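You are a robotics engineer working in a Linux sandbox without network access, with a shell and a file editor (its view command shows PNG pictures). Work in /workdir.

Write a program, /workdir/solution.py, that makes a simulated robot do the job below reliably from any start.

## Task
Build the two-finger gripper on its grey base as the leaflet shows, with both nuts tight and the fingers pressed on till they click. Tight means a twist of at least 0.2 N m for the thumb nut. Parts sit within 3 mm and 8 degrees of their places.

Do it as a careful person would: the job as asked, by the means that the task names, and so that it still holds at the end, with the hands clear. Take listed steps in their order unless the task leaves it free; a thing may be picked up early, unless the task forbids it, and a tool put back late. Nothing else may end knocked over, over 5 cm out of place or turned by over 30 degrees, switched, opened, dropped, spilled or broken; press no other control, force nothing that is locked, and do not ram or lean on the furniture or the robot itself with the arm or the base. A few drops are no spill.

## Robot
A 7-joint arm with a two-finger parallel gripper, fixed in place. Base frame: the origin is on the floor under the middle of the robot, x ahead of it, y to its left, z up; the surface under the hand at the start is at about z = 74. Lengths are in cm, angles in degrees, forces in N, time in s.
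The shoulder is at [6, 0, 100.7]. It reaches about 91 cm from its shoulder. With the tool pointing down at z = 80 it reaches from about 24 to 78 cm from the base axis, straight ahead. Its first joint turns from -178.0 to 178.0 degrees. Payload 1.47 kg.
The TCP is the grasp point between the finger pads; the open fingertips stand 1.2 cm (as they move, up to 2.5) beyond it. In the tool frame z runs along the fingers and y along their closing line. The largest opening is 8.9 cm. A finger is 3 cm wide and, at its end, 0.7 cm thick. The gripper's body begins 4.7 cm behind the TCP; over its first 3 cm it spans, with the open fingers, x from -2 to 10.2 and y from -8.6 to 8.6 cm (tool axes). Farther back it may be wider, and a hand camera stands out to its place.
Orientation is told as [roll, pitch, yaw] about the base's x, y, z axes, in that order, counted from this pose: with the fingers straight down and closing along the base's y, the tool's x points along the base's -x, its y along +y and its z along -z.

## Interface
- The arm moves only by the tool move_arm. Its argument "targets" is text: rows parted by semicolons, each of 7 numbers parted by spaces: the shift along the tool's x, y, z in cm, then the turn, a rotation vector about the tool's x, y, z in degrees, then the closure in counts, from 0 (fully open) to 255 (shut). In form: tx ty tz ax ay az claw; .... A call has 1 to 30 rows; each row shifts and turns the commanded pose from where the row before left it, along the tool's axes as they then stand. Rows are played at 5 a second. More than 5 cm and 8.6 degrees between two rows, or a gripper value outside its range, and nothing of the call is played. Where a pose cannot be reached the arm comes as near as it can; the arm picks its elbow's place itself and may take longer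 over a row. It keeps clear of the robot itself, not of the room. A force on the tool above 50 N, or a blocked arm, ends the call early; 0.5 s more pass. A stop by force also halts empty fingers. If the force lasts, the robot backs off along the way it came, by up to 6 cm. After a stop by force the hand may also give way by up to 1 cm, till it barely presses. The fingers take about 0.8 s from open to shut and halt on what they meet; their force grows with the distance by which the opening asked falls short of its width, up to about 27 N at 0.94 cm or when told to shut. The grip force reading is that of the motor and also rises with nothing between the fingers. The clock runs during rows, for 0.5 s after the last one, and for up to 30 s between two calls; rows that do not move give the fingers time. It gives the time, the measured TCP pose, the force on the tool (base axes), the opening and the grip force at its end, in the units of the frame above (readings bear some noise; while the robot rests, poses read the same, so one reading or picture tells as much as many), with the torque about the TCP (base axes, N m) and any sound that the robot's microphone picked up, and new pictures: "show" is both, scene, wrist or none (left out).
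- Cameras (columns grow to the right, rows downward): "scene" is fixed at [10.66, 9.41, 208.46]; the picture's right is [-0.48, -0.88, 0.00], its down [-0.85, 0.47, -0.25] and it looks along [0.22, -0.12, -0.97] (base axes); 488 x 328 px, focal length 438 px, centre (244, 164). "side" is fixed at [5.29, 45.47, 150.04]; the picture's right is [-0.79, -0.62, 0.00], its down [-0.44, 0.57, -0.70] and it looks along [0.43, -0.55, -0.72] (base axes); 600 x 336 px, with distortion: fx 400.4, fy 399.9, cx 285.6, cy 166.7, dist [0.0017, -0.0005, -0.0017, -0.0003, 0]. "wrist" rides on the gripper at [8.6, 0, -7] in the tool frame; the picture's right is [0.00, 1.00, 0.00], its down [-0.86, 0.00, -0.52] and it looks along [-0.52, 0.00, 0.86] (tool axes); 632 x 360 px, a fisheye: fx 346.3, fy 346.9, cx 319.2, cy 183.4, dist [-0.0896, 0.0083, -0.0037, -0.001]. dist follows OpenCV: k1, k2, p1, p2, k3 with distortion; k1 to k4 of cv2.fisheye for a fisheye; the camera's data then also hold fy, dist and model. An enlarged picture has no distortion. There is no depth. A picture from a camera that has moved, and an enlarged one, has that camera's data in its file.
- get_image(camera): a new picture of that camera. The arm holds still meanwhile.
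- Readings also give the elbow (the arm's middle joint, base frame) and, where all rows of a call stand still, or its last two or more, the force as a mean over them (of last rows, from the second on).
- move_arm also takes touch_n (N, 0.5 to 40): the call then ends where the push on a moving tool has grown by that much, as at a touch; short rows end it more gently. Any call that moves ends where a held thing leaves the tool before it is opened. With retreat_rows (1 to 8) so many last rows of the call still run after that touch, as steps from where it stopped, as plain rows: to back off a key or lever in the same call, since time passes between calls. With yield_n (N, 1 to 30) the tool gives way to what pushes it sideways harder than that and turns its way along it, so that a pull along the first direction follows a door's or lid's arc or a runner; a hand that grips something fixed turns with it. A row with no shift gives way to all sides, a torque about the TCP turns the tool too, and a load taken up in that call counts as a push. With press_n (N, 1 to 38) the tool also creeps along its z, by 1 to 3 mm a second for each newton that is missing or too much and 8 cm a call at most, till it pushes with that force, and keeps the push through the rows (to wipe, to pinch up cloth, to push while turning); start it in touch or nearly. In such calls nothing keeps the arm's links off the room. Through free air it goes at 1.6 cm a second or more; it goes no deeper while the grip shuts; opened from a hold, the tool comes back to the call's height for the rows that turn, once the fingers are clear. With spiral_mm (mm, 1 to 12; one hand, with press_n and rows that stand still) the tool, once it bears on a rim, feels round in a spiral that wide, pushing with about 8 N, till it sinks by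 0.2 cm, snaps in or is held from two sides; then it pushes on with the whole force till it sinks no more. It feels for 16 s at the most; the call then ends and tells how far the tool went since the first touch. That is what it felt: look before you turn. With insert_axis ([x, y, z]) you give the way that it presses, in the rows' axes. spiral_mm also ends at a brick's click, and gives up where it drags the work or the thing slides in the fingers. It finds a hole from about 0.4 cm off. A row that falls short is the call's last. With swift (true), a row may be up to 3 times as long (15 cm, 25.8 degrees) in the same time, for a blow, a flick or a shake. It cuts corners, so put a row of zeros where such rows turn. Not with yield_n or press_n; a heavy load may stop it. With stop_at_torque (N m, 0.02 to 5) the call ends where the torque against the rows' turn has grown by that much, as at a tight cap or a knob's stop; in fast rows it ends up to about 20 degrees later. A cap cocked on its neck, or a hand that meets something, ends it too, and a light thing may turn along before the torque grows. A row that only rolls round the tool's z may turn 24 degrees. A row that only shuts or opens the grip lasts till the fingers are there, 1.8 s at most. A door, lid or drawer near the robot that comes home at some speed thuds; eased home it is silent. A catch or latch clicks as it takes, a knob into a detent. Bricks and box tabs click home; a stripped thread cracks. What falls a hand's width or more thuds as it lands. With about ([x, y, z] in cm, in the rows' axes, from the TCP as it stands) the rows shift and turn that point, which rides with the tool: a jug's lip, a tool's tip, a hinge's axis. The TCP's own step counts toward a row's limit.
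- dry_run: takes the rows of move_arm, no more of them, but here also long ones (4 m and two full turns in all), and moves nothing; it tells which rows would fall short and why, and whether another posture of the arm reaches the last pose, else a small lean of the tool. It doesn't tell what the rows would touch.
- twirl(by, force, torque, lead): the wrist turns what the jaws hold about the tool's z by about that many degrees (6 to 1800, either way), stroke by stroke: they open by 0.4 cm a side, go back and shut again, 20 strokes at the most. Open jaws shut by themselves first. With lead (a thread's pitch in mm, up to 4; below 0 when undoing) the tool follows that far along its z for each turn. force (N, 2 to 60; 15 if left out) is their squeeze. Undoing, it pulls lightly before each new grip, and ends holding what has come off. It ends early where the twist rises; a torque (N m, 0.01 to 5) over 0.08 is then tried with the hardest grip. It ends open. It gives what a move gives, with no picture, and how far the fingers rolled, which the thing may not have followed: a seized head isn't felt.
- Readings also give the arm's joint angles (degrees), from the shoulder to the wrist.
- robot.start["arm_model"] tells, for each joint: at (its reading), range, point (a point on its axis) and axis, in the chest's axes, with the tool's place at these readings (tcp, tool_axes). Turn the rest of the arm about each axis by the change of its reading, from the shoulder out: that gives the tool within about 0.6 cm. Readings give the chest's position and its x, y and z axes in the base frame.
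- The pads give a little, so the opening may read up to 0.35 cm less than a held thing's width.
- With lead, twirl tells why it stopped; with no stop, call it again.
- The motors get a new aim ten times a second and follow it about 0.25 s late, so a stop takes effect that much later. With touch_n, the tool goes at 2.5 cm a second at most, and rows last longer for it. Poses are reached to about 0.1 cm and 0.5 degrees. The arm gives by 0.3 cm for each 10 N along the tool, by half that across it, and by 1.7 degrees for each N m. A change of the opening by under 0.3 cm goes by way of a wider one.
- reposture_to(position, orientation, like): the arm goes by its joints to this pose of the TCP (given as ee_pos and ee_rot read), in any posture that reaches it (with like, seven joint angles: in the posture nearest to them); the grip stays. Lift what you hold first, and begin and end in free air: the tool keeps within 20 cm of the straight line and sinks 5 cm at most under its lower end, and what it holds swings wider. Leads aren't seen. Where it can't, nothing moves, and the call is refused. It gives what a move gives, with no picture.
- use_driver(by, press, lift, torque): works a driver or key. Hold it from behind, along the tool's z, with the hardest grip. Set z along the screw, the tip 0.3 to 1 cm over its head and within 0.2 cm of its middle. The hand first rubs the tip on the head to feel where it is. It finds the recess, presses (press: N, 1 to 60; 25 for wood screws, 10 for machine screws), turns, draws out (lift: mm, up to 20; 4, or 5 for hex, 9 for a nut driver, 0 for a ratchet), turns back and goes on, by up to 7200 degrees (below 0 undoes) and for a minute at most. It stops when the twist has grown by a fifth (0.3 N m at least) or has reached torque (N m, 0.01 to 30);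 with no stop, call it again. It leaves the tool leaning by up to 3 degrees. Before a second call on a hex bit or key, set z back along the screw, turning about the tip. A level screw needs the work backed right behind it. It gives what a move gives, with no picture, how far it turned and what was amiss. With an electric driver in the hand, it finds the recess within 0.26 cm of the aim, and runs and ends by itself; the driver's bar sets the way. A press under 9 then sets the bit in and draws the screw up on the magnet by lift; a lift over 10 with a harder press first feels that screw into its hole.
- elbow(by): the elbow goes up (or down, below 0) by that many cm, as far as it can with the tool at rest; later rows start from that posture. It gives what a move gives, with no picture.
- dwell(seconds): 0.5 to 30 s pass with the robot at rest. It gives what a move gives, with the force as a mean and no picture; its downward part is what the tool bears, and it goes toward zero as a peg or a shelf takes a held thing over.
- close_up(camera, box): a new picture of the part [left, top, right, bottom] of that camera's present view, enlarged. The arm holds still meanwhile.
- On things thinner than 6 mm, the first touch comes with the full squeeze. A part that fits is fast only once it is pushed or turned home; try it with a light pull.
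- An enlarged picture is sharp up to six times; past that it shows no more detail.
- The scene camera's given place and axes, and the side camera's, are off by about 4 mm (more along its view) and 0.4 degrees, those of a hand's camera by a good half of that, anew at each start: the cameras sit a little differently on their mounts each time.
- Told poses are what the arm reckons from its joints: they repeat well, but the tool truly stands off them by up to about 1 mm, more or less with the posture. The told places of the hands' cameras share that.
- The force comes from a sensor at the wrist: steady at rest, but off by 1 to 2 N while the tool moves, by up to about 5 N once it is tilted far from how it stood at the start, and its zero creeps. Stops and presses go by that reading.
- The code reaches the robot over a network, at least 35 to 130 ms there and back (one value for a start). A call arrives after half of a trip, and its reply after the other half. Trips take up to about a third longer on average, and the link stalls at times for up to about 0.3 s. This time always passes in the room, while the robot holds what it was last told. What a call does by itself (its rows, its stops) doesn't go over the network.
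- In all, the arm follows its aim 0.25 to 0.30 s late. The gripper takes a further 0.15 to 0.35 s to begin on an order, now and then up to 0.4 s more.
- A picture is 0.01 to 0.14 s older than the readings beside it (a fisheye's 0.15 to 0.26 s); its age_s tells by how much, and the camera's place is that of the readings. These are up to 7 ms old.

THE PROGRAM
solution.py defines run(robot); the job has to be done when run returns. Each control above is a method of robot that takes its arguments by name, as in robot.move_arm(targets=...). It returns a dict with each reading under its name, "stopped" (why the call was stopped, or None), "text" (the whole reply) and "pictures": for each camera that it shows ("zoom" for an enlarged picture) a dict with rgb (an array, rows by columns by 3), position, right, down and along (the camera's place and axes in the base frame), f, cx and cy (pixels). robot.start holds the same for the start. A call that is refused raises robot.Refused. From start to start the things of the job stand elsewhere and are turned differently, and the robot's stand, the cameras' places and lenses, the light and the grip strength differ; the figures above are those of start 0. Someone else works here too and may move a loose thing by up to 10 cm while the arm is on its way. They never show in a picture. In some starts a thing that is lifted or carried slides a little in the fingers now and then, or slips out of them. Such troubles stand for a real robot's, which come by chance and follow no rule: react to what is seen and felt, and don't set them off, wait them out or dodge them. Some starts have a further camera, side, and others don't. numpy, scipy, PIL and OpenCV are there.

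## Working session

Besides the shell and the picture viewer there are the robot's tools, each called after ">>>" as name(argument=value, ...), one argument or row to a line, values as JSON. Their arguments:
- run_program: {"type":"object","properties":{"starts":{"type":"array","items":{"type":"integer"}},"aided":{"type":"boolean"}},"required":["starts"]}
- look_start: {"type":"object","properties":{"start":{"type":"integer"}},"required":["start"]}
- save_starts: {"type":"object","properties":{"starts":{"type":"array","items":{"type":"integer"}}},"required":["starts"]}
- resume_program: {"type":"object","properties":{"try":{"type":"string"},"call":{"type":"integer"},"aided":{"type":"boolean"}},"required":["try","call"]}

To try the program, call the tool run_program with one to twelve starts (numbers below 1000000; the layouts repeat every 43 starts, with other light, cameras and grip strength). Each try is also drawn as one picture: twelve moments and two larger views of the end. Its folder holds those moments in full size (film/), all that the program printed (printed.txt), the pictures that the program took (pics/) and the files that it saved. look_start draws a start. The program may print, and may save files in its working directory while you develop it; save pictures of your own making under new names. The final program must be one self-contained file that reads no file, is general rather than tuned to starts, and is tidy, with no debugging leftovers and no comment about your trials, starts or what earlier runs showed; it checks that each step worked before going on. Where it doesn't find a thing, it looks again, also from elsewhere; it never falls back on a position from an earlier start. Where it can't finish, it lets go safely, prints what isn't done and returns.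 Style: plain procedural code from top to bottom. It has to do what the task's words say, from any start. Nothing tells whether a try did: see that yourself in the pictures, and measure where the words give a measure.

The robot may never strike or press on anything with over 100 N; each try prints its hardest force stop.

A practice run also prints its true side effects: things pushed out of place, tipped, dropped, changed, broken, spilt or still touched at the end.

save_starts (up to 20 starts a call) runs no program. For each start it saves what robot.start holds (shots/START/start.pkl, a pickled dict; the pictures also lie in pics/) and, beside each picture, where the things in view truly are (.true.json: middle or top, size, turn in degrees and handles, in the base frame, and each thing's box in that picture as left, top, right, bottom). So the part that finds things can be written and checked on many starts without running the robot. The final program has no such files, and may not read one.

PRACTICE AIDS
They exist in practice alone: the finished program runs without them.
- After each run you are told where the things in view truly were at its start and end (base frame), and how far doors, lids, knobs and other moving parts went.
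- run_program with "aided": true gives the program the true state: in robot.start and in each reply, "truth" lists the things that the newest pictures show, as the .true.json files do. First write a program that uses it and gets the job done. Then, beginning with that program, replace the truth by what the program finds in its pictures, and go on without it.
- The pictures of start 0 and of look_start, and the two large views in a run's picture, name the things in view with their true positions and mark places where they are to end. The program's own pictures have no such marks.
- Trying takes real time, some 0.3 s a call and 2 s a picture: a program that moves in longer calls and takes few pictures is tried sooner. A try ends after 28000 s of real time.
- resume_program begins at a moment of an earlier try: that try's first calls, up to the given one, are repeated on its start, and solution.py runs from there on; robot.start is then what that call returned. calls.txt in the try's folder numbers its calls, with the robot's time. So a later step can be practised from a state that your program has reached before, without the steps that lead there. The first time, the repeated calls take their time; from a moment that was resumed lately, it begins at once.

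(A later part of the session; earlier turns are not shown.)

View /workdir/pics/m.png

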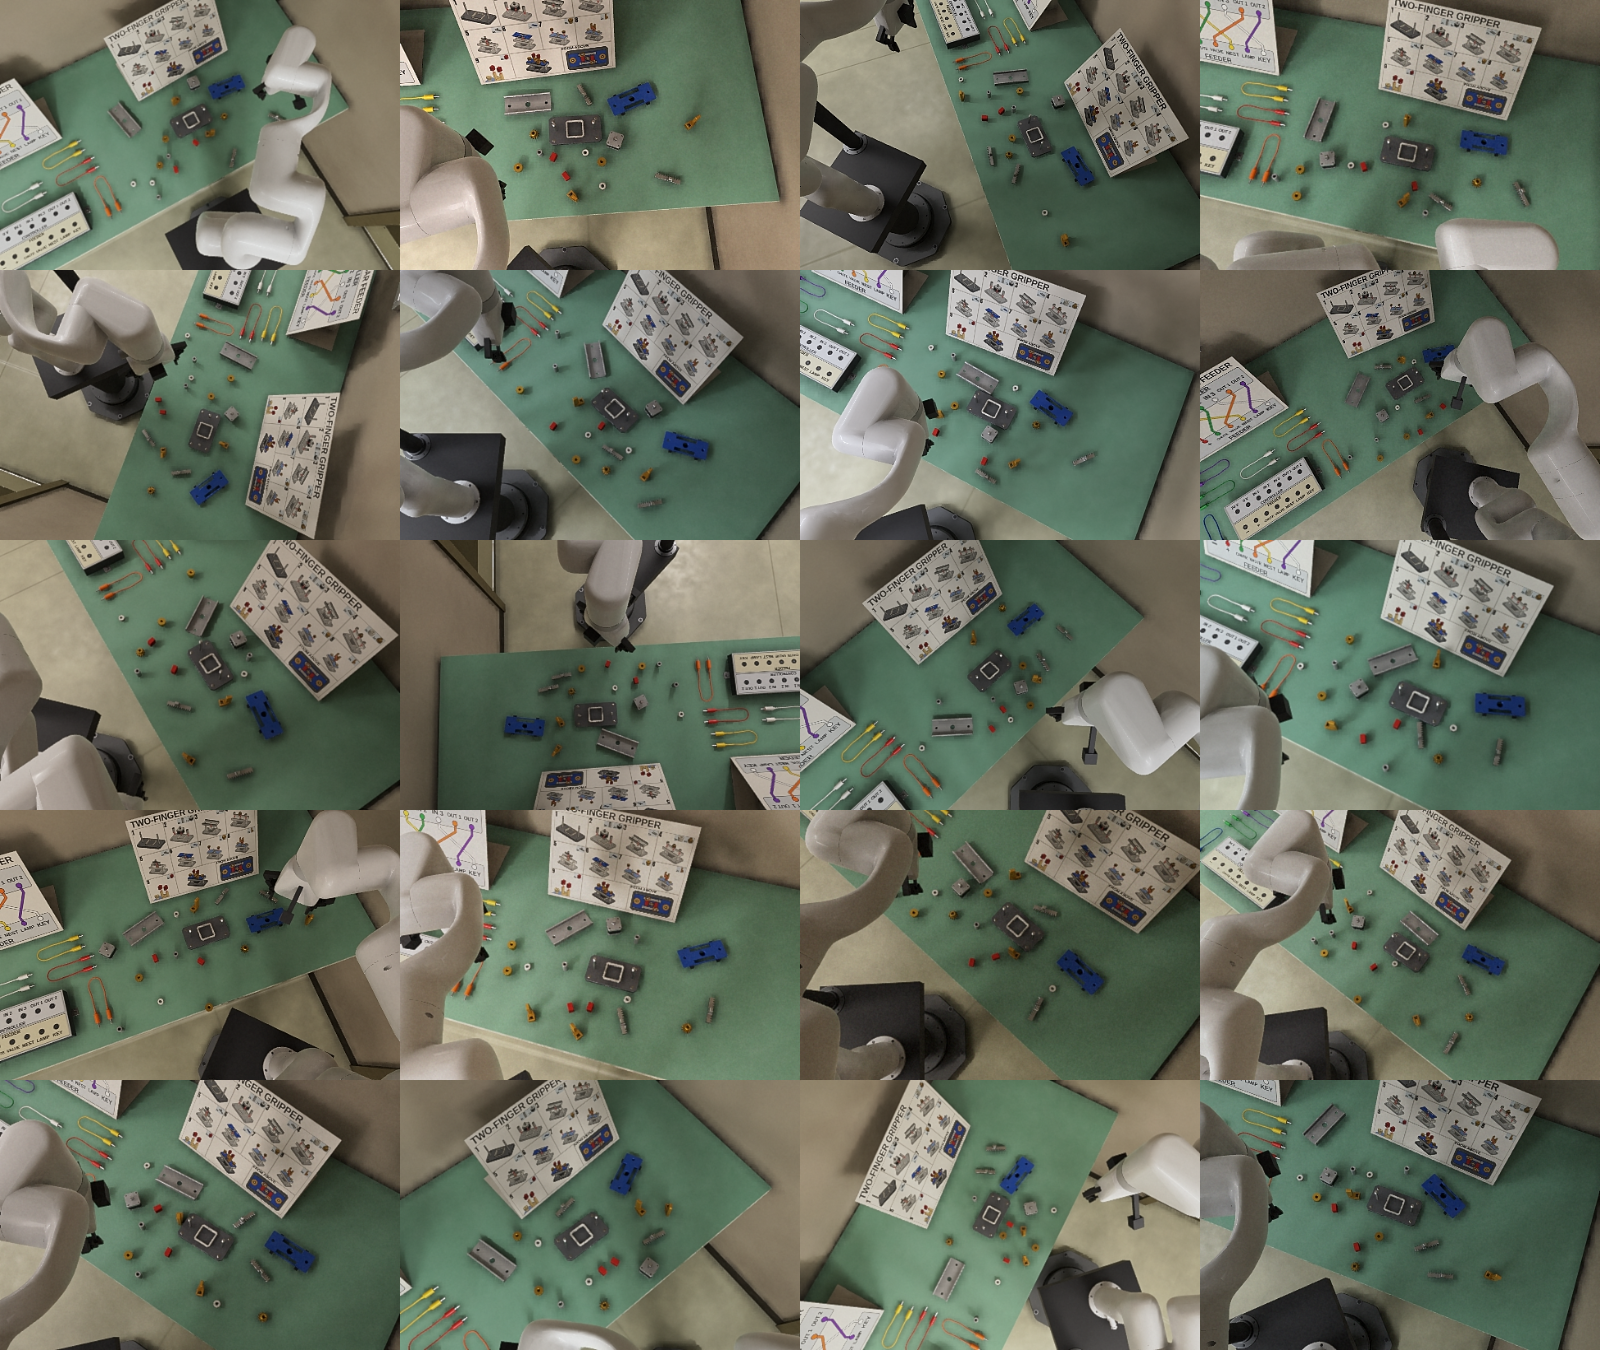

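```bash
cd /workdir; python3 -c "
import pickle,numpy as np,cv2,json,scipy,PIL
print(np.__version__,cv2.__version__,scipy.__version__,PIL.__version__)
for s in range(20):
    T={}
    for c in ['scene','wrist','side']:
        for t in json.load(open(f'shots/{s}/pics/000_{c}.true.json'))['things']:
            T[(t['name'],tuple(t['centre']))]=t
    P=np.array([k[1] for k in T])
    print(s,len(T),P.min(0),P.max(0),'rmin,rmax',np.hypot(P[:,0]-6,P[:,1]).min().round(),np.hypot(P[:,0]-6,P[:,1]).max().round(), min(t['foot_top_z'][0] for t in T.values()), set(t['tilt'] for t in T.values()))
    print('    ',sorted(set((t['name'][-6:],tuple(t['size'])) for t in T.values())))
"; python3 -c "help('modules')" 2>/dev/null | tr -s ' \n' ' ' | head -c 4000
```

```text
2.3.5 4.12.0 1.16.1 12.3.0
0 16 [ 28.3 -36.7  74.6] [61.8 23.5 77.1] rmin,rmax 26.0 58.0 74.0 {0}
     [(' cover', (14.0, 5.7, 0.4)), (' motor', (4.2, 4.2, 5.5)), (' slide', (7.4, 1.4, 3.2)), ('finger', (1.9, 3.5, 6.2)), ('mb nut', (2.6, 2.6, 2.4)), ('pinion', (2.8, 2.8, 2.3)), ('r case', (14.0, 5.7, 1.8)), ('r tube', (1.6, 1.6, 3.7)), ('roller', (1.8, 1.8, 1.2)), ('sleeve', (1.5, 2.3, 2.4))]
1 16 [18.1  3.4 74.6] [74.3 49.5 77.1] rmin,rmax 36.0 69.0 74.0 {0}
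     [(' cover', (14.0, 5.7, 0.4)), (' motor', (4.2, 4.2, 5.5)), (' slide', (7.4, 1.4, 3.2)), ('finger', (1.9, 3.5, 6.2)), ('mb nut', (2.6, 2.6, 2.4)), ('pinion', (2.8, 2.8, 2.3)), ('r case', (14.0, 5.7, 1.8)), ('r tube', (1.6, 1.6, 3.7)), ('roller', (1.8, 1.8, 1.2)), ('sleeve', (1.5, 2.3, 2.4))]
2 16 [13.6 16.7 74.6] [73.  67.4 77.1] rmin,rmax 46.0 80.0 74.0 {0}
     [(' cover', (14.0, 5.7, 0.4)), (' motor', (4.2, 4.2, 5.5)), (' slide', (7.4, 1.4, 3.2)), ('finger', (1.9, 3.5, 6.2)), ('mb nut', (2.6, 2.6, 2.4)), ('pinion', (2.8, 2.8, 2.3)), ('r case', (14.0, 5.7, 1.8)), ('r tube', (1.6, 1.6, 3.7)), ('roller', (1.8, 1.8, 1.2)), ('sleeve', (1.5, 2.3, 2.4))]
3 16 [ 29.3 -46.4  74.6] [59.3 23.4 77.1] rmin,rmax 28.0 61.0 74.0 {0}
     [(' cover', (14.0, 5.7, 0.4)), (' motor', (4.2, 4.2, 5.5)), (' slide', (7.4, 1.4, 3.2)), ('finger', (1.9, 3.5, 6.2)), ('mb nut', (2.6, 2.6, 2.4)), ('pinion', (2.8, 2.8, 2.3)), ('r case', (14.0, 5.7, 1.8)), ('r tube', (1.6, 1.6, 3.7)), ('roller', (1.8, 1.8, 1.2)), ('sleeve', (1.5, 2.3, 2.4))]
4 16 [16.8  9.3 74.6] [73.3 61.5 77.1] rmin,rmax 39.0 73.0 74.0 {0}
     [(' cover', (14.0, 5.7, 0.4)), (' motor', (4.2, 4.2, 5.5)), (' slide', (7.4, 1.4, 3.2)), ('finger', (1.9, 3.5, 6.2)), ('mb nut', (2.6, 2.6, 2.4)), ('pinion', (2.8, 2.8, 2.3)), ('r case', (14.0, 5.7, 1.8)), ('r tube', (1.6, 1.6, 3.7)), ('roller', (1.8, 1.8, 1.2)), ('sleeve', (1.5, 2.3, 2.4))]
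5 16 [21.6 -0.6 74.6] [76.2 58.3 77.1] rmin,rmax 36.0 72.0 74.0 {0}
     [(' cover', (14.0, 5.7, 0.4)), (' motor', (4.2, 4.2, 5.5)), (' slide', (7.4, 1.4, 3.2)), ('finger', (1.9, 3.5, 6.2)), ('mb nut', (2.6, 2.6, 2.4)), ('pinion', (2.8, 2.8, 2.3)), ('r case', (14.0, 5.7, 1.8)), ('r tube', (1.6, 1.6, 3.7)), ('roller', (1.8, 1.8, 1.2)), ('sleeve', (1.5, 2.3, 2.4))]
6 16 [18.5 18.9 74.6] [70.  72.5 77.1] rmin,rmax 40.0 77.0 74.0 {0}
     [(' cover', (14.0, 5.7, 0.4)), (' motor', (4.2, 4.2, 5.5)), (' slide', (7.4, 1.4, 3.2)), ('finger', (1.9, 3.5, 6.2)), ('mb nut', (2.6, 2.6, 2.4)), ('pinion', (2.8, 2.8, 2.3)), ('r case', (14.0, 5.7, 1.8)), ('r tube', (1.6, 1.6, 3.7)), ('roller', (1.8, 1.8, 1.2)), ('sleeve', (1.5, 2.3, 2.4))]
7 16 [ 8.3  9.3 74.6] [58.9 59.3 77.1] rmin,rmax 35.0 66.0 74.0 {0}
     [(' cover', (14.0, 5.7, 0.4)), (' motor', (4.2, 4.2, 5.5)), (' slide', (7.4, 1.4, 3.2)), ('finger', (1.9, 3.5, 6.2)), ('mb nut', (2.6, 2.6, 2.4)), ('pinion', (2.8, 2.8, 2.3)), ('r case', (14.0, 5.7, 1.8)), ('r tube', (1.6, 1.6, 3.7)), ('roller', (1.8, 1.8, 1.2)), ('sleeve', (1.5, 2.3, 2.4))]
8 16 [14.6 13.7 74.6] [65.8 74.7 77.1] rmin,rmax 41.0 79.0 74.0 {0}
     [(' cover', (14.0, 5.7, 0.4)), (' motor', (4.2, 4.2, 5.5)), (' slide', (7.4, 1.4, 3.2)), ('finger', (1.9, 3.5, 6.2)), ('mb nut', (2.6, 2.6, 2.4)), ('pinion', (2.8, 2.8, 2.3)), ('r case', (14.0, 5.7, 1.8)), ('r tube', (1.6, 1.6, 3.7)), ('roller', (1.8, 1.8, 1.2)), ('sleeve', (1.5, 2.3, 2.4))]
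9 16 [28.4 21.  74.6] [77.4 63.4 77.1] rmin,rmax 47.0 80.0 74.0 {0}
     [(' cover', (14.0, 5.7, 0.4)), (' motor', (4.2, 4.2, 5.5)), (' slide', (7.4, 1.4, 3.2)), ('finger', (1.9, 3.5, 6.2)), ('mb nut', (2.6, 2.6, 2.4)), ('pinion', (2.8, 2.8, 2.3)), ('r case', (14.0, 5.7, 1.8)), ('r tube', (1.6, 1.6, 3.7)), ('roller', (1.8, 1.8, 1.2)), ('sleeve', (1.5, 2.3, 2.4))]
10 16 [29.3  5.7 74.6] [82.1 55.2 77.1] rmin,rmax 42.0 82.0 74.0 {0}
     [(' cover', (14.0, 5.7, 0.4)), (' motor', (4.2, 4.2, 5.5)), (' slide', (7.4, 1.4, 3.2)), ('finger', (1.9, 3.5, 6.2)), ('mb nut', (2.6, 2.6, 2.4)), ('pinion', (2.8, 2.8, 2.3)), ('r case', (14.0, 5.7, 1.8)), ('r tube', (1.6, 1.6, 3.7)), ('roller', (1.8, 1.8, 1.2)), ('sleeve', (1.5, 2.3, 2.4))]
11 16 [17.6 23.4 74.6] [68.3 69.5 77.1] rmin,rmax 39.0 75.0 74.0 {0}
     [(' cover', (14.0, 5.7, 0.4)), (' motor', (4.2, 4.2, 5.5)), (' slide', (7.4, 1.4, 3.2)), ('finger', (1.9, 3.5, 6.2)), ('mb nut', (2.6, 2.6, 2.4)), ('pinion', (2.8, 2.8, 2.3)), ('r case', (14.0, 5.7, 1.8)), ('r tube', (1.6, 1.6, 3.7)), ('roller', (1.8, 1.8, 1.2)), ('sleeve', (1.5, 2.3, 2.4))]
12 16 [-5.3  9.4 74.6] [58.4 67.5 77.1] rmin,rmax 29.0 68.0 74.0 {0}
     [(' cover', (14.0, 5.7, 0.4)), (' motor', (4.2, 4.2, 5.5)), (' slide', (7.4, 1.4, 3.2)), ('finger', (1.9, 3.5, 6.2)), ('mb nut', (2.6, 2.6, 2.4)), ('pinion', (2.8, 2.8, 2.3)), ('r case', (14.0, 5.7, 1.8)), ('r tube', (1.6, 1.6, 3.7)), ('roller', (1.8, 1.8, 1.2)), ('sleeve', (1.5, 2.3, 2.4))]
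13 16 [23.5  9.3 74.6] [76.4 55.9 77.1] rmin,rmax 35.0 75.0 74.0 {0}
     [(' cover', (14.0, 5.7, 0.4)), (' motor', (4.2, 4.2, 5.5)), (' slide', (7.4, 1.4, 3.2)), ('finger', (1.9, 3.5, 6.2)), ('mb nut', (2.6, 2.6, 2.4)), ('pinion', (2.8, 2.8, 2.3)), ('r case', (14.0, 5.7, 1.8)), ('r tube', (1.6, 1.6, 3.7)), ('roller', (1.8, 1.8, 1.2)), ('sleeve', (1.5, 2.3, 2.4))]
14 16 [ 8.8 11.8 74.6] [64.4 58.4 77.1] rmin,rmax 37.0 67.0 74.0 {0}
     [(' cover', (14.0, 5.7, 0.4)), (' motor', (4.2, 4.2, 5.5)), (' slide', (7.4, 1.4, 3.2)), ('finger', (1.9, 3.5, 6.2)), ('mb nut', (2.6, 2.6, 2.4)), ('pinion', (2.8, 2.8, 2.3)), ('r case', (14.0, 5.7, 1.8)), ('r tube', (1.6, 1.6, 3.7)), ('roller', (1.8, 1.8, 1.2)), ('sleeve', (1.5, 2.3, 2.4))]
15 16 [14.9  4.1 74.6] [72.9 62.4 77.1] rmin,rmax 31.0 73.0 74.0 {0}
     [(' cover', (14.0, 5.7, 0.4)), (' motor', (4.2, 4.2, 5.5)), (' slide', (7.4, 1.4, 3.2)), ('finger', (1.9, 3.5, 6.2)), ('mb nut', (2.6, 2.6, 2.4)), ('pinion', (2.8, 2.8, 2.3)), ('r case', (14.0, 5.7, 1.8)), ('r tube', (1.6, 1.6, 3.7)), ('roller', (1.8, 1.8, 1.2)), ('sleeve', (1.5, 2.3, 2.4))]
16 16 [18.8 18.1 74.6] [69.5 70.4 77.1] rmin,rmax 41.0 76.0 74.0 {0}
     [(' cover', (14.0, 5.7, 0.4)), (' motor', (4.2, 4.2, 5.5)), (' slide', (7.4, 1.4, 3.2)), ('finger', (1.9, 3.5, 6.2)), ('mb nut', (2.6, 2.6, 2.4)), ('pinion', (2.8, 2.8, 2.3)), ('r case', (14.0, 5.7, 1.8)), ('r tube', (1.6, 1.6, 3.7)), ('roller', (1.8, 1.8, 1.2)), ('sleeve', (1.5, 2.3, 2.4))]
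17 16 [18.9 18.4 74.6] [68.7 68.8 77.1] rmin,rmax 40.0 75.0 74.0 {0}
     [(' cover', (14.0, 5.7, 0.4)), (' motor', (4.2, 4.2, 5.5)), (' slide', (7.4, 1.4, 3.2)), ('finger', (1.9, 3.5, 6.2)), ('mb nut', (2.6, 2.6, 2.4)), ('pinion', (2.8, 2.8, 2.3)), ('r case', (14.0, 5.7, 1.8)), ('r tube', (1.6, 1.6, 3.7)), ('roller', (1.8, 1.8, 1.2)), ('sleeve', (1.5, 2.3, 2.4))]
18 16 [13.8  7.5 74.6] [70.1 50.8 77.1] rmin,rmax 31.0 67.0 74.0 {0}
     [(' cover', (14.0, 5.7, 0.4)), (' motor', (4.2, 4.2, 5.5)), (' slide', (7.4, 1.4, 3.2)), ('finger', (1.9, 3.5, 6.2)), ('mb nut', (2.6, 2.6, 2.4)), ('pinion', (2.8, 2.8, 2.3)), ('r case', (14.0, 5.7, 1.8)), ('r tube', (1.6, 1.6, 3.7)), ('roller', (1.8, 1.8, 1.2)), ('sleeve', (1.5, 2.3, 2.4))]
19 16 [19.9  2.5 74.6] [60.1 67.  77.1] rmin,rmax 28.0 72.0 74.0 {0}
     [(' cover', (14.0, 5.7, 0.4)), (' motor', (4.2, 4.2, 5.5)), (' slide', (7.4, 1.4, 3.2)), ('finger', (1.9, 3.5, 6.2)), ('mb nut', (2.6, 2.6, 2.4)), ('pinion', (2.8, 2.8, 2.3)), ('r case', (14.0, 5.7, 1.8)), ('r tube', (1.6, 1.6, 3.7)), ('roller', (1.8, 1.8, 1.2)), ('sleeve', (1.5, 2.3, 2.4))]
 Please wait a moment while I gather a list of all available modules... OpenGL _statistics fileinput rlcompleter PIL _string fnmatch robot_link __future__ _strptime fractions runpy __hello__ _struct fsspec sched __phello__ _suggestions ftplib scipy _abc _symtable functools secrets _aix_support _sysconfig gc select _android_support _sysconfigdata__linux_x86_64-linux-gnu genericpath selectors _apple_support _testbuffer getopt shelve _ast _testcapi getpass shlex _asyncio _testclinic gettext shutil _bisect _testclinic_limited glfw signal _blake2 _testexternalinspection glob site _bz2 _testimportmultiple graphlib smtplib _codecs _testinternalcapi grp socket _codecs_cn _testlimitedcapi gzip socketserver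 _codecs_hk _testmultiphase hashlib solution _codecs_iso2022 _testsinglephase heapq sqlite3 _codecs_jp _thread hmac sre_compile _codecs_kr _threading_local html sre_constants _codecs_tw _tokenize http sre_parse _collections _tracemalloc idlelib ssl _collections_abc _typing imaplib stat _colorize _uuid importlib statistics _compat_pickle _warnings importlib_resources string _compression _weakref inspect stringprep _contextvars _weakrefset io struct _csv _xxtestfuzz ipaddress subprocess _ctypes _zoneinfo itertools symtable _ctypes_test abc json sys _curses absl keyword sysconfig _curses_panel antigravity linecache syslog _datetime argparse locale tabnanny _dbm array logging tarfile _decimal ast lzma tempfile _elementtree asyncio mailbox termios _functools atexit marshal test _gdbm base64 math textwrap _hashlib bdb mimetypes this _heapq binascii mmap threading _imp bisect modulefinder time _interpchannels builtins mujoco timeit _interpqueues bz2 multiprocessing tkinter _interpreters cProfile netrc token _io calendar ntpath tokenize _ios_support cmath nturl2path tomllib _json cmd numbers trace _locale code numpy traceback _lsprof codecs opcode tracemalloc _lzma codeop operator tty _markupbase collections optparse turtle _md5 colorsys os turtledemo _multibytecodec compileall pathlib types _multiprocessing concurrent pdb typing _opcode configparser pickle typing_extensions _opcode_metadata contextlib pickletools unicodedata _operator contextvars pkgutil unittest _osx_support copy platform urllib _pickle copyreg plistlib uuid _posixshmem csv poplib venv _posixsubprocess ctypes posix warnings _py_abc curses posixpath wave _pydatetime cv2 pprint weakref _pydecimal dataclasses profile webbrowser _pyio datetime pstats wsgiref _pylong dbm pty xml _pyrepl decimal pwd xmlrpc _queue difflib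 py_compile xxlimited _random dis pyclbr xxlimited_35 _sha1 doctest pydoc xxsubtype _sha2 email pydoc_data zipapp _sha3 encodings pyexpat zipfile _signal ensurepip queue zipimport _sitebuiltins enum quopri zipp _socket errno random zlib _sqlite3 etils re zoneinfo _sre faulthandler readline _ssl fcntl reprlib _stat filecmp resource Enter any module name to get more help. Or, type "modules spam" to search for modules whose name or summary contain the string "spam". 
```

```bash
mkdir -p /workdir/dev; cd /workdir; cat > dev/xlib.py <<'E'
import numpy as np, cv2, pickle
from scipy.spatial.transform import Rotation as Rot
R0=np.diag([-1.,1,-1])
S={}
def rot_of(rpy): return Rot.from_euler('xyz',rpy,degrees=True).as_matrix()@R0
def rpy_of(R): return Rot.from_matrix(R@R0.T).as_euler('xyz',degrees=True)
def init(robot):
    S['robot']=robot; S['claw']=0; note(robot.start)
def note(r):
    if 'ee_pos' in r:
        S['p']=np.array(r['ee_pos']); S['R']=rot_of(r['ee_rot']); S['r']=r
    return r
def rows_to(p0,R0_,p,R,claw,step=4.5,ang=8.0):
    rv=Rot.from_matrix(R0_.T@R).as_rotvec(degrees=True)
    n=int(max(1,np.ceil(np.linalg.norm(p-p0)/step),np.ceil(np.linalg.norm(rv)/ang)))
    out=[];Rc=R0_
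    for i in range(n):
        out.append(list(Rc.T@(p-p0)/n)+list(rv/n)+[claw])
        Rc=Rc@Rot.from_rotvec(rv/n,degrees=True).as_matrix()
    return out
def txt(rows): return '; '.join(' '.join('%.4f'%v for v in r[:6])+' %d'%r[6] for r in rows)
def play(rows,**kw):
    for i in range(0,len(rows),30):
        r=note(S['robot'].move_arm(targets=txt(rows[i:i+30]),**kw))
    return r
def go(p,R=None,claw=None,step=4.5,**kw):
    if claw is not None: S['claw']=claw
    if R is None: R=S['R']
    return play(rows_to(S['p'],S['R'],np.array(p,float),R,S['claw'],step),**kw)
def brief(r): return r['text'].replace('\n',' | ')
def project(pic,P):
    P=np.asarray(P,float)-pic['position']
    x,y,z=P@pic['right'],P@pic['down'],P@pic['along']
    if pic.get('model')=='fisheye':
        r=np.hypot(x,y)+1e-9; t=np.arctan2(r,z); k=pic['dist']
        d=t*(1+k[0]*t**2+k[1]*t**4+k[2]*t**6+k[3]*t**8)/r
        return np.stack([pic['f']*x*d+pic['cx'],pic['fy']*y*d+pic['cy']],-1)
    return np.stack([pic['f']*x/z+pic['cx'],pic.get('fy',pic['f'])*y/z+pic['cy']],-1)
def keep(pic,name):
    cv2.imwrite(name+'.png',pic['rgb'][...,::-1])
    pickle.dump(dict(pic,p=S['p'],R=S['R']),open(name+'.pkl','wb'))
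def wrist(name=None):
    pic=S['robot'].get_image(camera='wrist')['pictures']['wrist']
    S['w']=pic
    if name: keep(pic,name)
    return pic
def zoom(P,k,name=None):
    u,v=project(S['w'],P); w,h=316/k,180/k
    box=[int(max(0,u-w)),int(max(0,v-h)),int(min(632,u+w)),int(min(360,v+h))]
    r=S['robot'].close_up(camera='wrist',box=box)
    pic=r['pictures']['zoom']
    if name: keep(pic,name)
    return pic
CAM=np.array([8.6,0,-7.]); AL=np.array([-.518,0,.855])
def look(P,d,rpy):
    R=rot_of(rpy)
    return np.array(P)-R@(CAM+AL*d),R
E
cat > solution.py <<'E'
import sys; sys.path.insert(0,'/workdir/dev')
from xlib import *
def run(robot):
    init(robot)
    p,R=look([72,-5,85],32,[0,-15,0])
    print(p)
    r=go(p,R,show='wrist'); print(brief(r))
    r=go(p,R,show='wrist'); print(brief(r))
    wrist('w')
    for i,v in enumerate(range(30,330,65)):
        for j,u in enumerate(range(130,480,120)):
            z=robot.close_up(camera='wrist',box=[u-10,v-6,u+130,v+72])['pictures']['zoom']
            keep(z,f'z{i}{j}')
    print({k:v for k,v in z.items() if k!='rgb'},z['rgb'].shape)
E
```

```text
(no output)
```

>>> run_program(
  starts=[0],
)

```text
start 0: the program crashed; ended at 7 s after 16 calls; force stops 0; side effects: none; picture: runs/003_start0/film.png
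truly, at the start (base frame, cm): gear motor middle [61.8, -15.0, 76.8], turned -93.0 degrees; gear case middle [61.6, 15.8, 74.9], turned 13.0 degrees; brass pinion middle [44.3, -19.1, 75.1], turned -131.0 degrees; slotted cover middle [54.4, -25.8, 75.4], turned -96.0 degrees; spacer tube middle [28.5, 17.3, 75.8], turned 135.0 degrees; guide roller middle [37.7, 23.5, 74.6], turned 5.0 degrees; toothed slide middle [33.6, -36.7, 75.6], turned -146.0 degrees; finger sleeve middle [40.3, -4.2, 75.2], turned -68.0 degrees; spacer tube middle [40.2, 7.3, 75.8], turned -48.0 degrees; guide roller middle [34.7, 17.1, 74.6], turned 66.0 degrees; toothed slide middle [28.3, -13.9, 75.6], turned -42.0 degrees; finger sleeve middle [34.8, 7.1, 75.2], turned -102.0 degrees; thumb nut middle [46.9, 5.2, 75.2], turned 7.0 degrees; gripper finger middle [40.7, -10.7, 77.1], turned -28.0 degrees; thumb nut middle [38.9, 11.8, 75.2], turned -31.0 degrees; gripper finger middle [58.7, -5.3, 77.1], turned -157.0 degrees
truly, at the end (base frame, cm): gear motor middle [61.8, -15.0, 76.8], turned -93.0 degrees; gear case middle [61.6, 15.8, 74.9], turned 13.0 degrees; brass pinion middle [44.3, -19.1, 75.1], turned -131.0 degrees; slotted cover middle [54.4, -25.8, 75.4], turned -96.0 degrees; spacer tube middle [28.5, 17.3, 75.8], turned 135.0 degrees; guide roller middle [37.7, 23.5, 74.6], turned 5.0 degrees; toothed slide middle [33.6, -36.7, 75.6], turned -146.0 degrees; finger sleeve middle [40.3, -4.2, 75.2], turned -68.0 degrees; spacer tube middle [40.2, 7.3, 75.8], turned -48.0 degrees; guide roller middle [34.7, 17.1, 74.6], turned 66.0 degrees; toothed slide middle [28.3, -13.9, 75.6], turned -42.0 degrees; finger sleeve middle [34.8, 7.1, 75.2], turned -102.0 degrees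; thumb nut middle [46.9, 5.2, 75.2], turned 7.0 degrees; gripper finger middle [40.7, -10.7, 77.1], turned -28.0 degrees; thumb nut middle [38.9, 11.8, 75.2], turned -31.0 degrees; gripper finger middle [58.7, -5.3, 77.1], turned -157.0 degrees
[ 59.02621985  -5.         102.60190912]
t: 3.0 | ee_pos: [59.05, -5.17, 102.76] | ee_rot: [0.1, -15.2, -0.2] | wrist_force: [-0.1, 0.1, -0.2] | ft_torque: [-0.03, -0.02, -0.02] | width: 8.89 | grip_force: 0.0 | joint angles: [-16.9, -0.8, 10.7, 112.5, 2.2, 53.2, 172.9] | elbow: [10.8, -0.49, 130.11] | joints allow a turn about the tool's z of: [0.0, -340.0] | chest position: [0.01, -0.02, 100.72] | chest axes: [[1.0, 0.0, 0.0], [0.0, 1.0, 0.0], [0.0, 0.0, 1.0]]
t: 4.7 | ee_pos: [59.03, -4.89, 102.5] | ee_rot: [0.1, -15.1, -0.2] | wrist_force: [0.0, -0.1, -0.1] | ft_torque: [0.0, 0.01, 0.0] | width: 8.89 | grip_force: 0.1 | joint angles: [-16.7, -0.7, 10.8, 112.8, 2.1, 52.9, 173.3] | elbow: [10.89, -0.42, 130.09] | joints allow a turn about the tool's z of: [0.0, -340.0] | chest position: [0.01, -0.02, 100.72] | chest axes: [[1.0, 0.0, 0.0], [0.0, 1.0, 0.0], [0.0, 0.0, 1.0]]
Traceback (most recent call last):
  File "solution.py", line 12, in run
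    z=robot.close_up(camera='wrist',box=[u-10,v-6,u+130,v+72])['pictures']['zoom']
      ~~~~~~~~~~~~~~^^^^^^^^^^^^^^^^^^^^^^^^^^^^^^^^^^^^^^^^^^
Refused: 362 is not a number from 0 to 360
```

```bash
cd /workdir/runs/003_start0; ls; python3 -c "
import cv2,numpy as np
im=[[cv2.imread(f'z{i}{j}.png') for j in range(3)] for i in range(4)]
print(im[0][0].shape)
cv2.imwrite('/workdir/pics/m.png',np.vstack([np.hstack(r) for r in im])[::-1,::-1])
"
```

```text
calls.txt
film
film.png
pics
printed.txt
solution.py
w.pkl
w.png
z00.pkl
z00.png
z01.pkl
z01.png
z02.pkl
z02.png
z10.pkl
z10.png
z11.pkl
z11.png
z12.pkl
z12.png
z20.pkl
z20.png
z21.pkl
z21.png
z22.pkl
z22.png
z30.pkl
z30.png
z31.pkl
z31.png
z32.pkl
z32.png
(632, 632, 3)
```

View /workdir/runs/003_start0/w.png

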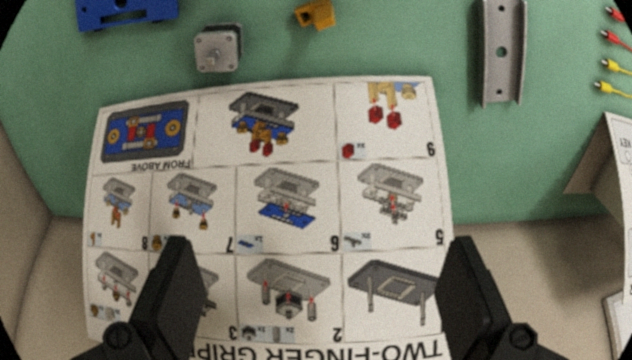

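View /workdir/pics/m.png

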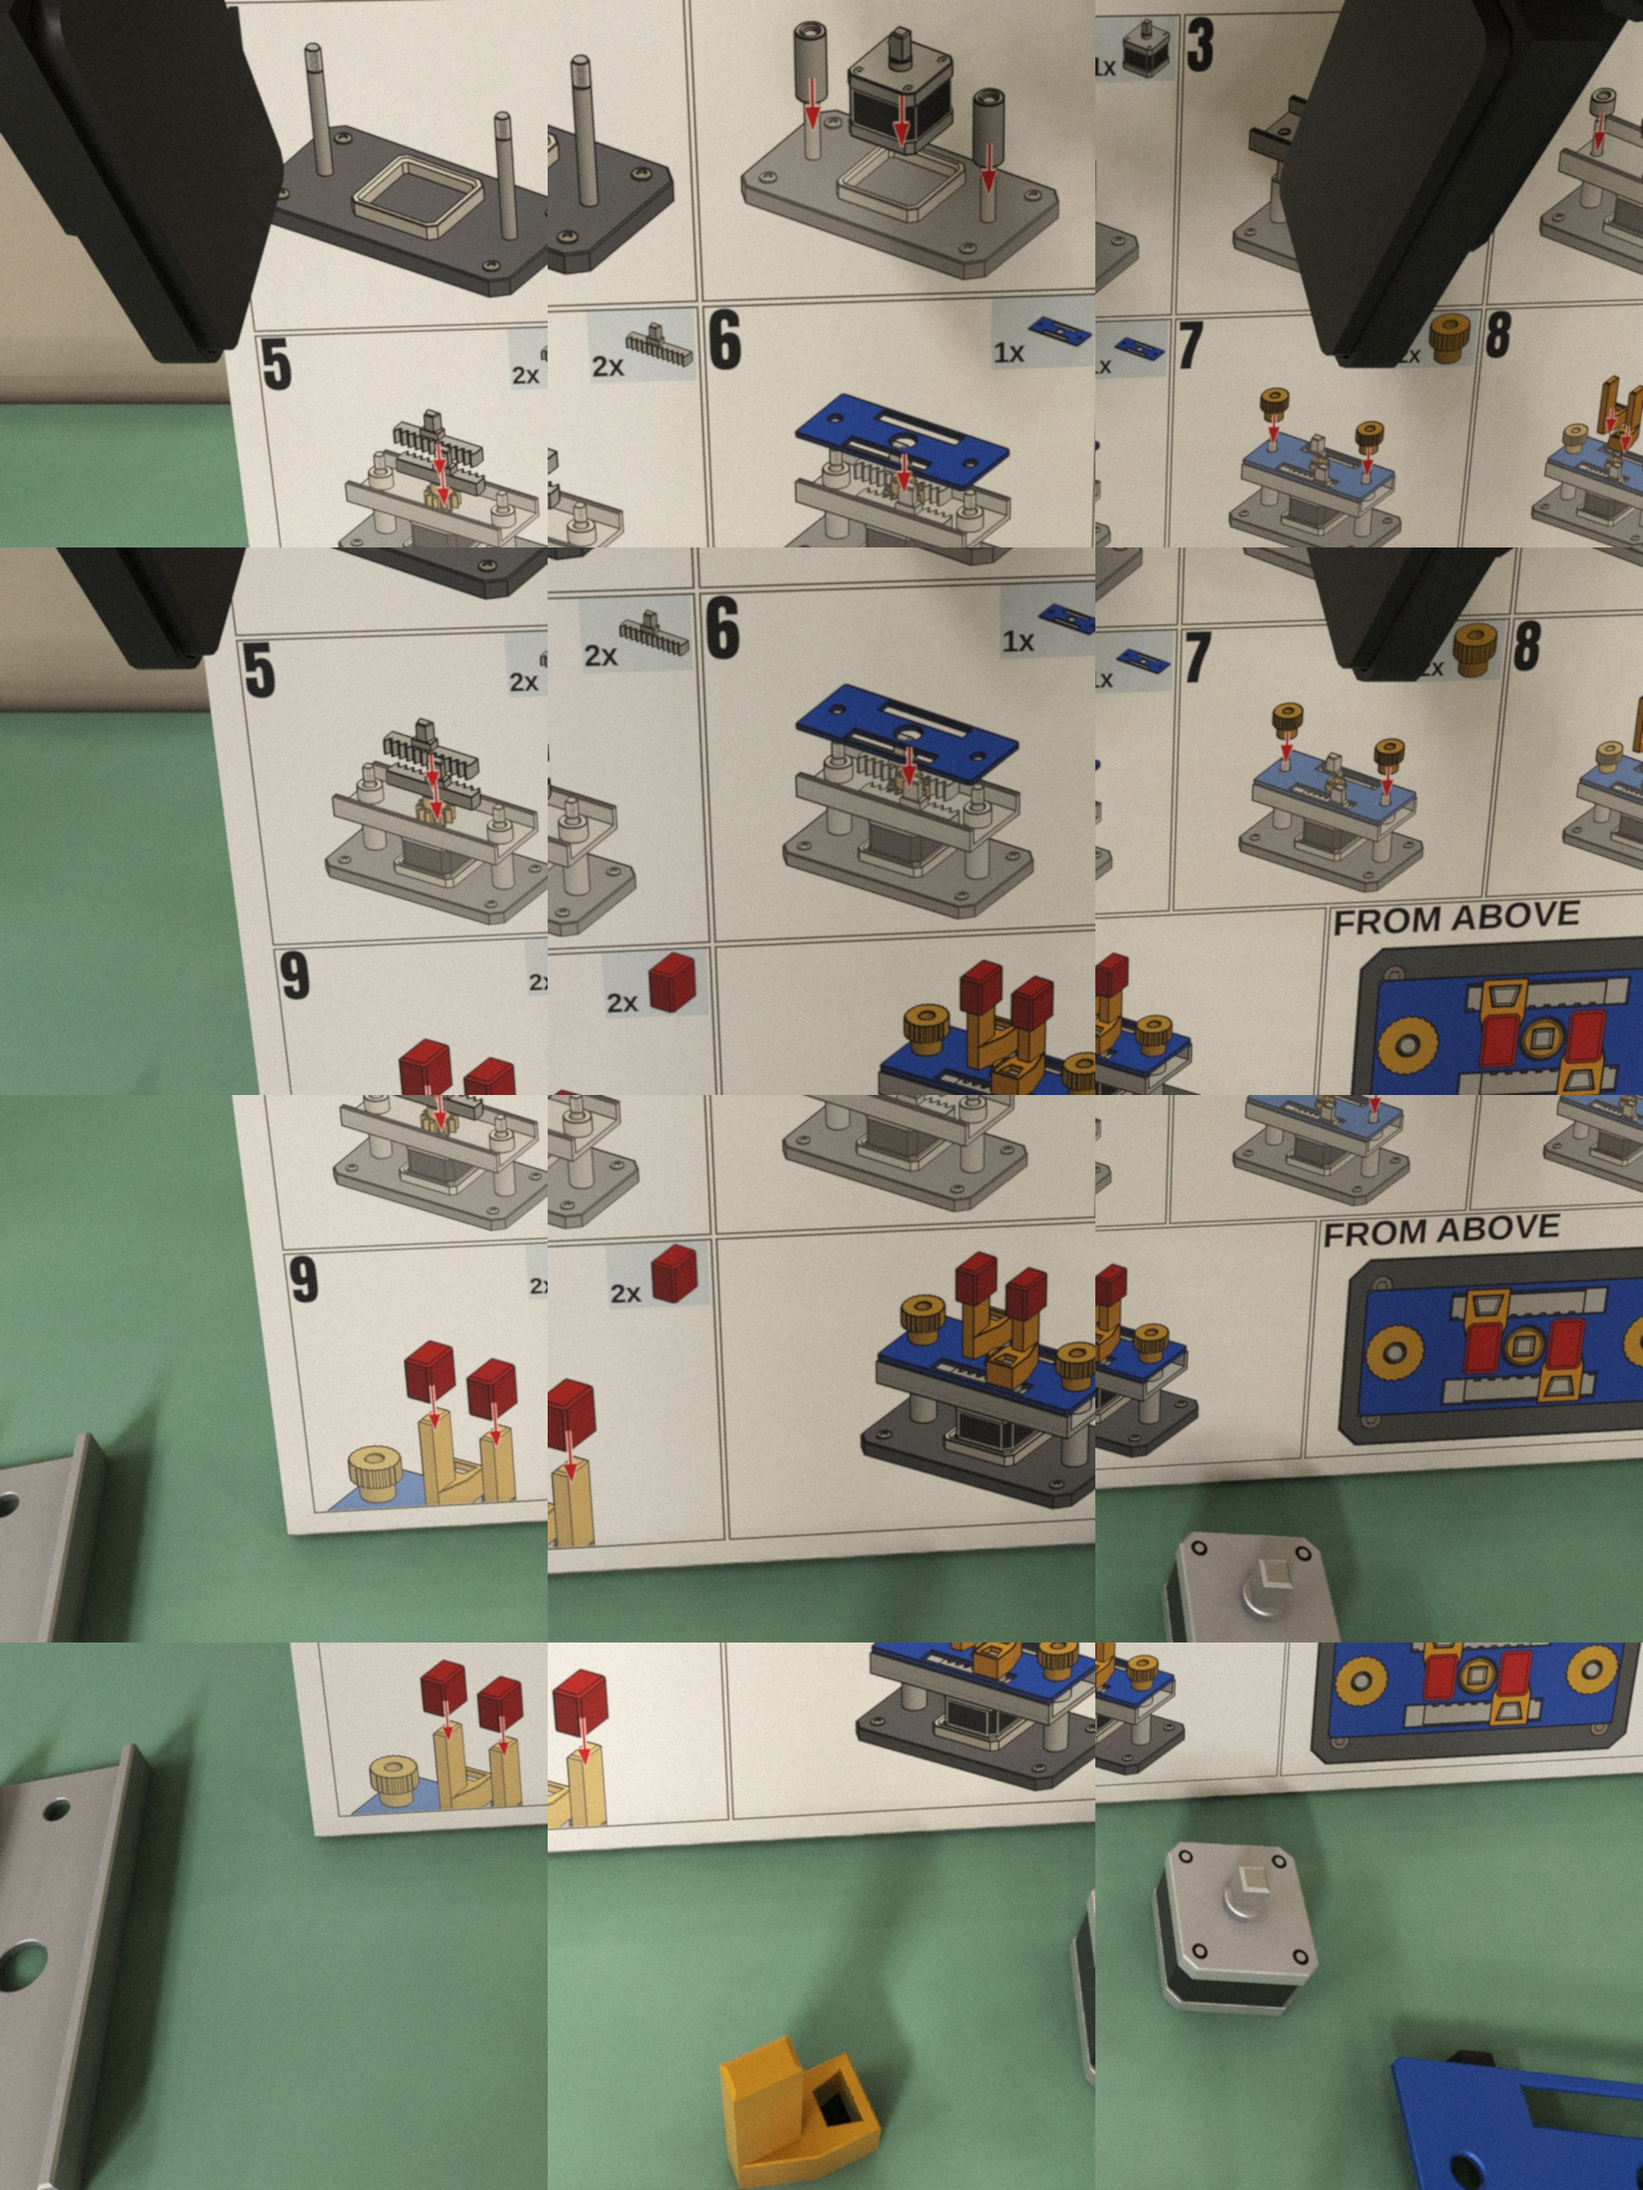

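```bash
cd /workdir; python3 - <<'E'
import re
s=open('dev/xlib.py').read()
s=s.replace("S['claw']=0; note(robot.start)","S['claw']=0; note(robot.start); S['cp']=S['p'].copy(); S['cR']=S['R'].copy()")
s=s.replace("""    return play(rows_to(S['p'],S['R'],np.array(p,float),R,S['claw'],step),**kw)""",
"""    rows=rows_to(S['cp'],S['cR'],np.array(p,float),R,S['claw'],step)
    r=play(rows+[[0]*6+[S['claw']]]*settle,**kw)
    S['cp']=np.array(p,float); S['cR']=R
    if r['stopped']: print('STOP',r['stopped']); S['cp']=S['p'].copy(); S['cR']=S['R'].copy()
    return r""").replace("step=4.5,**kw):\n    if claw","step=4.5,settle=3,**kw):\n    if claw").replace("if R is None: R=S['R']","if R is None: R=S['cR']")
s=s.replace("w,h=316/k,180/k","w,h=316/k,min(179,316/k); u=np.clip(u,w,632-w); v=np.clip(v,h,360-h)")
open('dev/xlib.py','w').write(s)
E
cat > solution.py <<'E'
import sys; sys.path.insert(0,'/workdir/dev')
from xlib import *
def run(robot):
    init(robot)
    for n,y in enumerate([4,-10]):
        p,R=look([77,y-2,91],27,[0,-20,12])
        r=go([45,-20,110],rot_of([0,0,0])) if n==0 else 0
        p,R=look([77,y-2,91],27,[0,-20,-15])
        r=go(p,R); print(p,brief(r))
        wrist(f'w{n}')
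        for i,v in enumerate([10,90,170]):
            for j,u in enumerate([180,270,360]):
                z=robot.close_up(camera='wrist',box=[u,v,u+105,v+105])['pictures']['zoom']
                keep(z,f'z{n}{i}{j}')
    print({k:v for k,v in z.items() if k!='rgb'},z['rgb'].shape)
E
```

```text
(no output)
```

>>> run_program(
  starts=[0],
  aided=true,
)

```text
start 0: the program ran to its end; ended at 11 s after 23 calls; force stops 0; side effects: none; picture: runs/004_start0/film.png
truly, at the start (base frame, cm): gear motor middle [61.8, -15.0, 76.8], turned -93.0 degrees; gear case middle [61.6, 15.8, 74.9], turned 13.0 degrees; brass pinion middle [44.3, -19.1, 75.1], turned -131.0 degrees; slotted cover middle [54.4, -25.8, 75.4], turned -96.0 degrees; spacer tube middle [28.5, 17.3, 75.8], turned 135.0 degrees; guide roller middle [37.7, 23.5, 74.6], turned 5.0 degrees; toothed slide middle [33.6, -36.7, 75.6], turned -146.0 degrees; finger sleeve middle [40.3, -4.2, 75.2], turned -68.0 degrees; spacer tube middle [40.2, 7.3, 75.8], turned -48.0 degrees; guide roller middle [34.7, 17.1, 74.6], turned 66.0 degrees; toothed slide middle [28.3, -13.9, 75.6], turned -42.0 degrees; finger sleeve middle [34.8, 7.1, 75.2], turned -102.0 degrees; thumb nut middle [46.9, 5.2, 75.2], turned 7.0 degrees; gripper finger middle [40.7, -10.7, 77.1], turned -28.0 degrees; thumb nut middle [38.9, 11.8, 75.2], turned -31.0 degrees; gripper finger middle [58.7, -5.3, 77.1], turned -157.0 degrees
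truly, at the end (base frame, cm): gear motor middle [61.8, -15.0, 76.8], turned -93.0 degrees; gear case middle [61.6, 15.8, 74.9], turned 13.0 degrees; brass pinion middle [44.3, -19.1, 75.1], turned -131.0 degrees; slotted cover middle [54.4, -25.8, 75.4], turned -96.0 degrees; spacer tube middle [28.5, 17.3, 75.8], turned 135.0 degrees; guide roller middle [37.7, 23.5, 74.6], turned 5.0 degrees; toothed slide middle [33.6, -36.7, 75.6], turned -146.0 degrees; finger sleeve middle [40.3, -4.2, 75.2], turned -68.0 degrees; spacer tube middle [40.2, 7.3, 75.8], turned -48.0 degrees; guide roller middle [34.7, 17.1, 74.6], turned 66.0 degrees; toothed slide middle [28.3, -13.9, 75.6], turned -42.0 degrees; finger sleeve middle [34.8, 7.1, 75.2], turned -102.0 degrees; thumb nut middle [46.9, 5.2, 75.2], turned 7.0 degrees; gripper finger middle [40.7, -10.7, 77.1], turned -28.0 degrees; thumb nut middle [38.9, 11.8, 75.2], turned -31.0 degrees; gripper finger middle [58.7, -5.3, 77.1], turned -157.0 degrees
[ 66.79733267   4.73379647 104.27283531] t: 5.5 | ee_pos: [66.82, 4.74, 104.26] | ee_rot: [0.1, -19.9, -15.1] | wrist_force: [-0.4, -0.1, -0.2] | mean force: [-0.09, 0.52, -0.24] | ft_torque: [-0.01, -0.06, 0.0] | width: 8.89 | grip_force: 0.1 | joint angles: [-110.4, -39.8, 95.2, 94.3, 41.5, 63.6, 175.4] | elbow: [17.59, 16.08, 122.89] | joints allow a turn about the tool's z of: [0.0, -360.0] | chest position: [0.01, -0.02, 100.72] | chest axes: [[1.0, 0.0, 0.0], [0.0, 1.0, 0.0], [0.0, 0.0, 1.0]]
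[ 66.79733267  -9.26620353 104.27283531] t: 9.3 | ee_pos: [66.8, -9.33, 104.32] | ee_rot: [0.1, -19.9, -15.1] | wrist_force: [-0.4, 0.1, -0.3] | mean force: [-0.24, -0.07, -0.28] | ft_torque: [-0.04, -0.07, 0.0] | width: 8.89 | grip_force: 0.0 | joint angles: [-125.7, -39.2, 95.8, 93.8, 46.2, 64.6, 159.6] | elbow: [21.29, 12.29, 123.09] | joints allow a turn about the tool's z of: [20.0, -360.0] | chest position: [0.01, -0.02, 100.72] | chest axes: [[1.0, 0.0, 0.0], [0.0, 1.0, 0.0], [0.0, 0.0, 1.0]]
{'position': array([ 56.71,  -6.65, 107.94]), 'right': array([ 0.2626,  0.9649, -0.0014]), 'down': array([ 0.607 , -0.1641,  0.7776]), 'along': array([ 0.75  , -0.205 , -0.6288]), 'f': 1786.1, 'cx': -211.6, 'cy': 88.8, 'age_s': 0.238} (632, 632, 3)
```

```bash
cd /workdir/runs/004_start0; python3 -c "
import cv2,numpy as np
for n in range(2):
  im=[[cv2.imread(f'z{n}{i}{j}.png') for j in range(3)] for i in range(3)]
  cv2.imwrite(f'/workdir/pics/m{n}.png',np.vstack([np.hstack(r) for r in im])[::-1,::-1])
"
```

```text
(no output)
```

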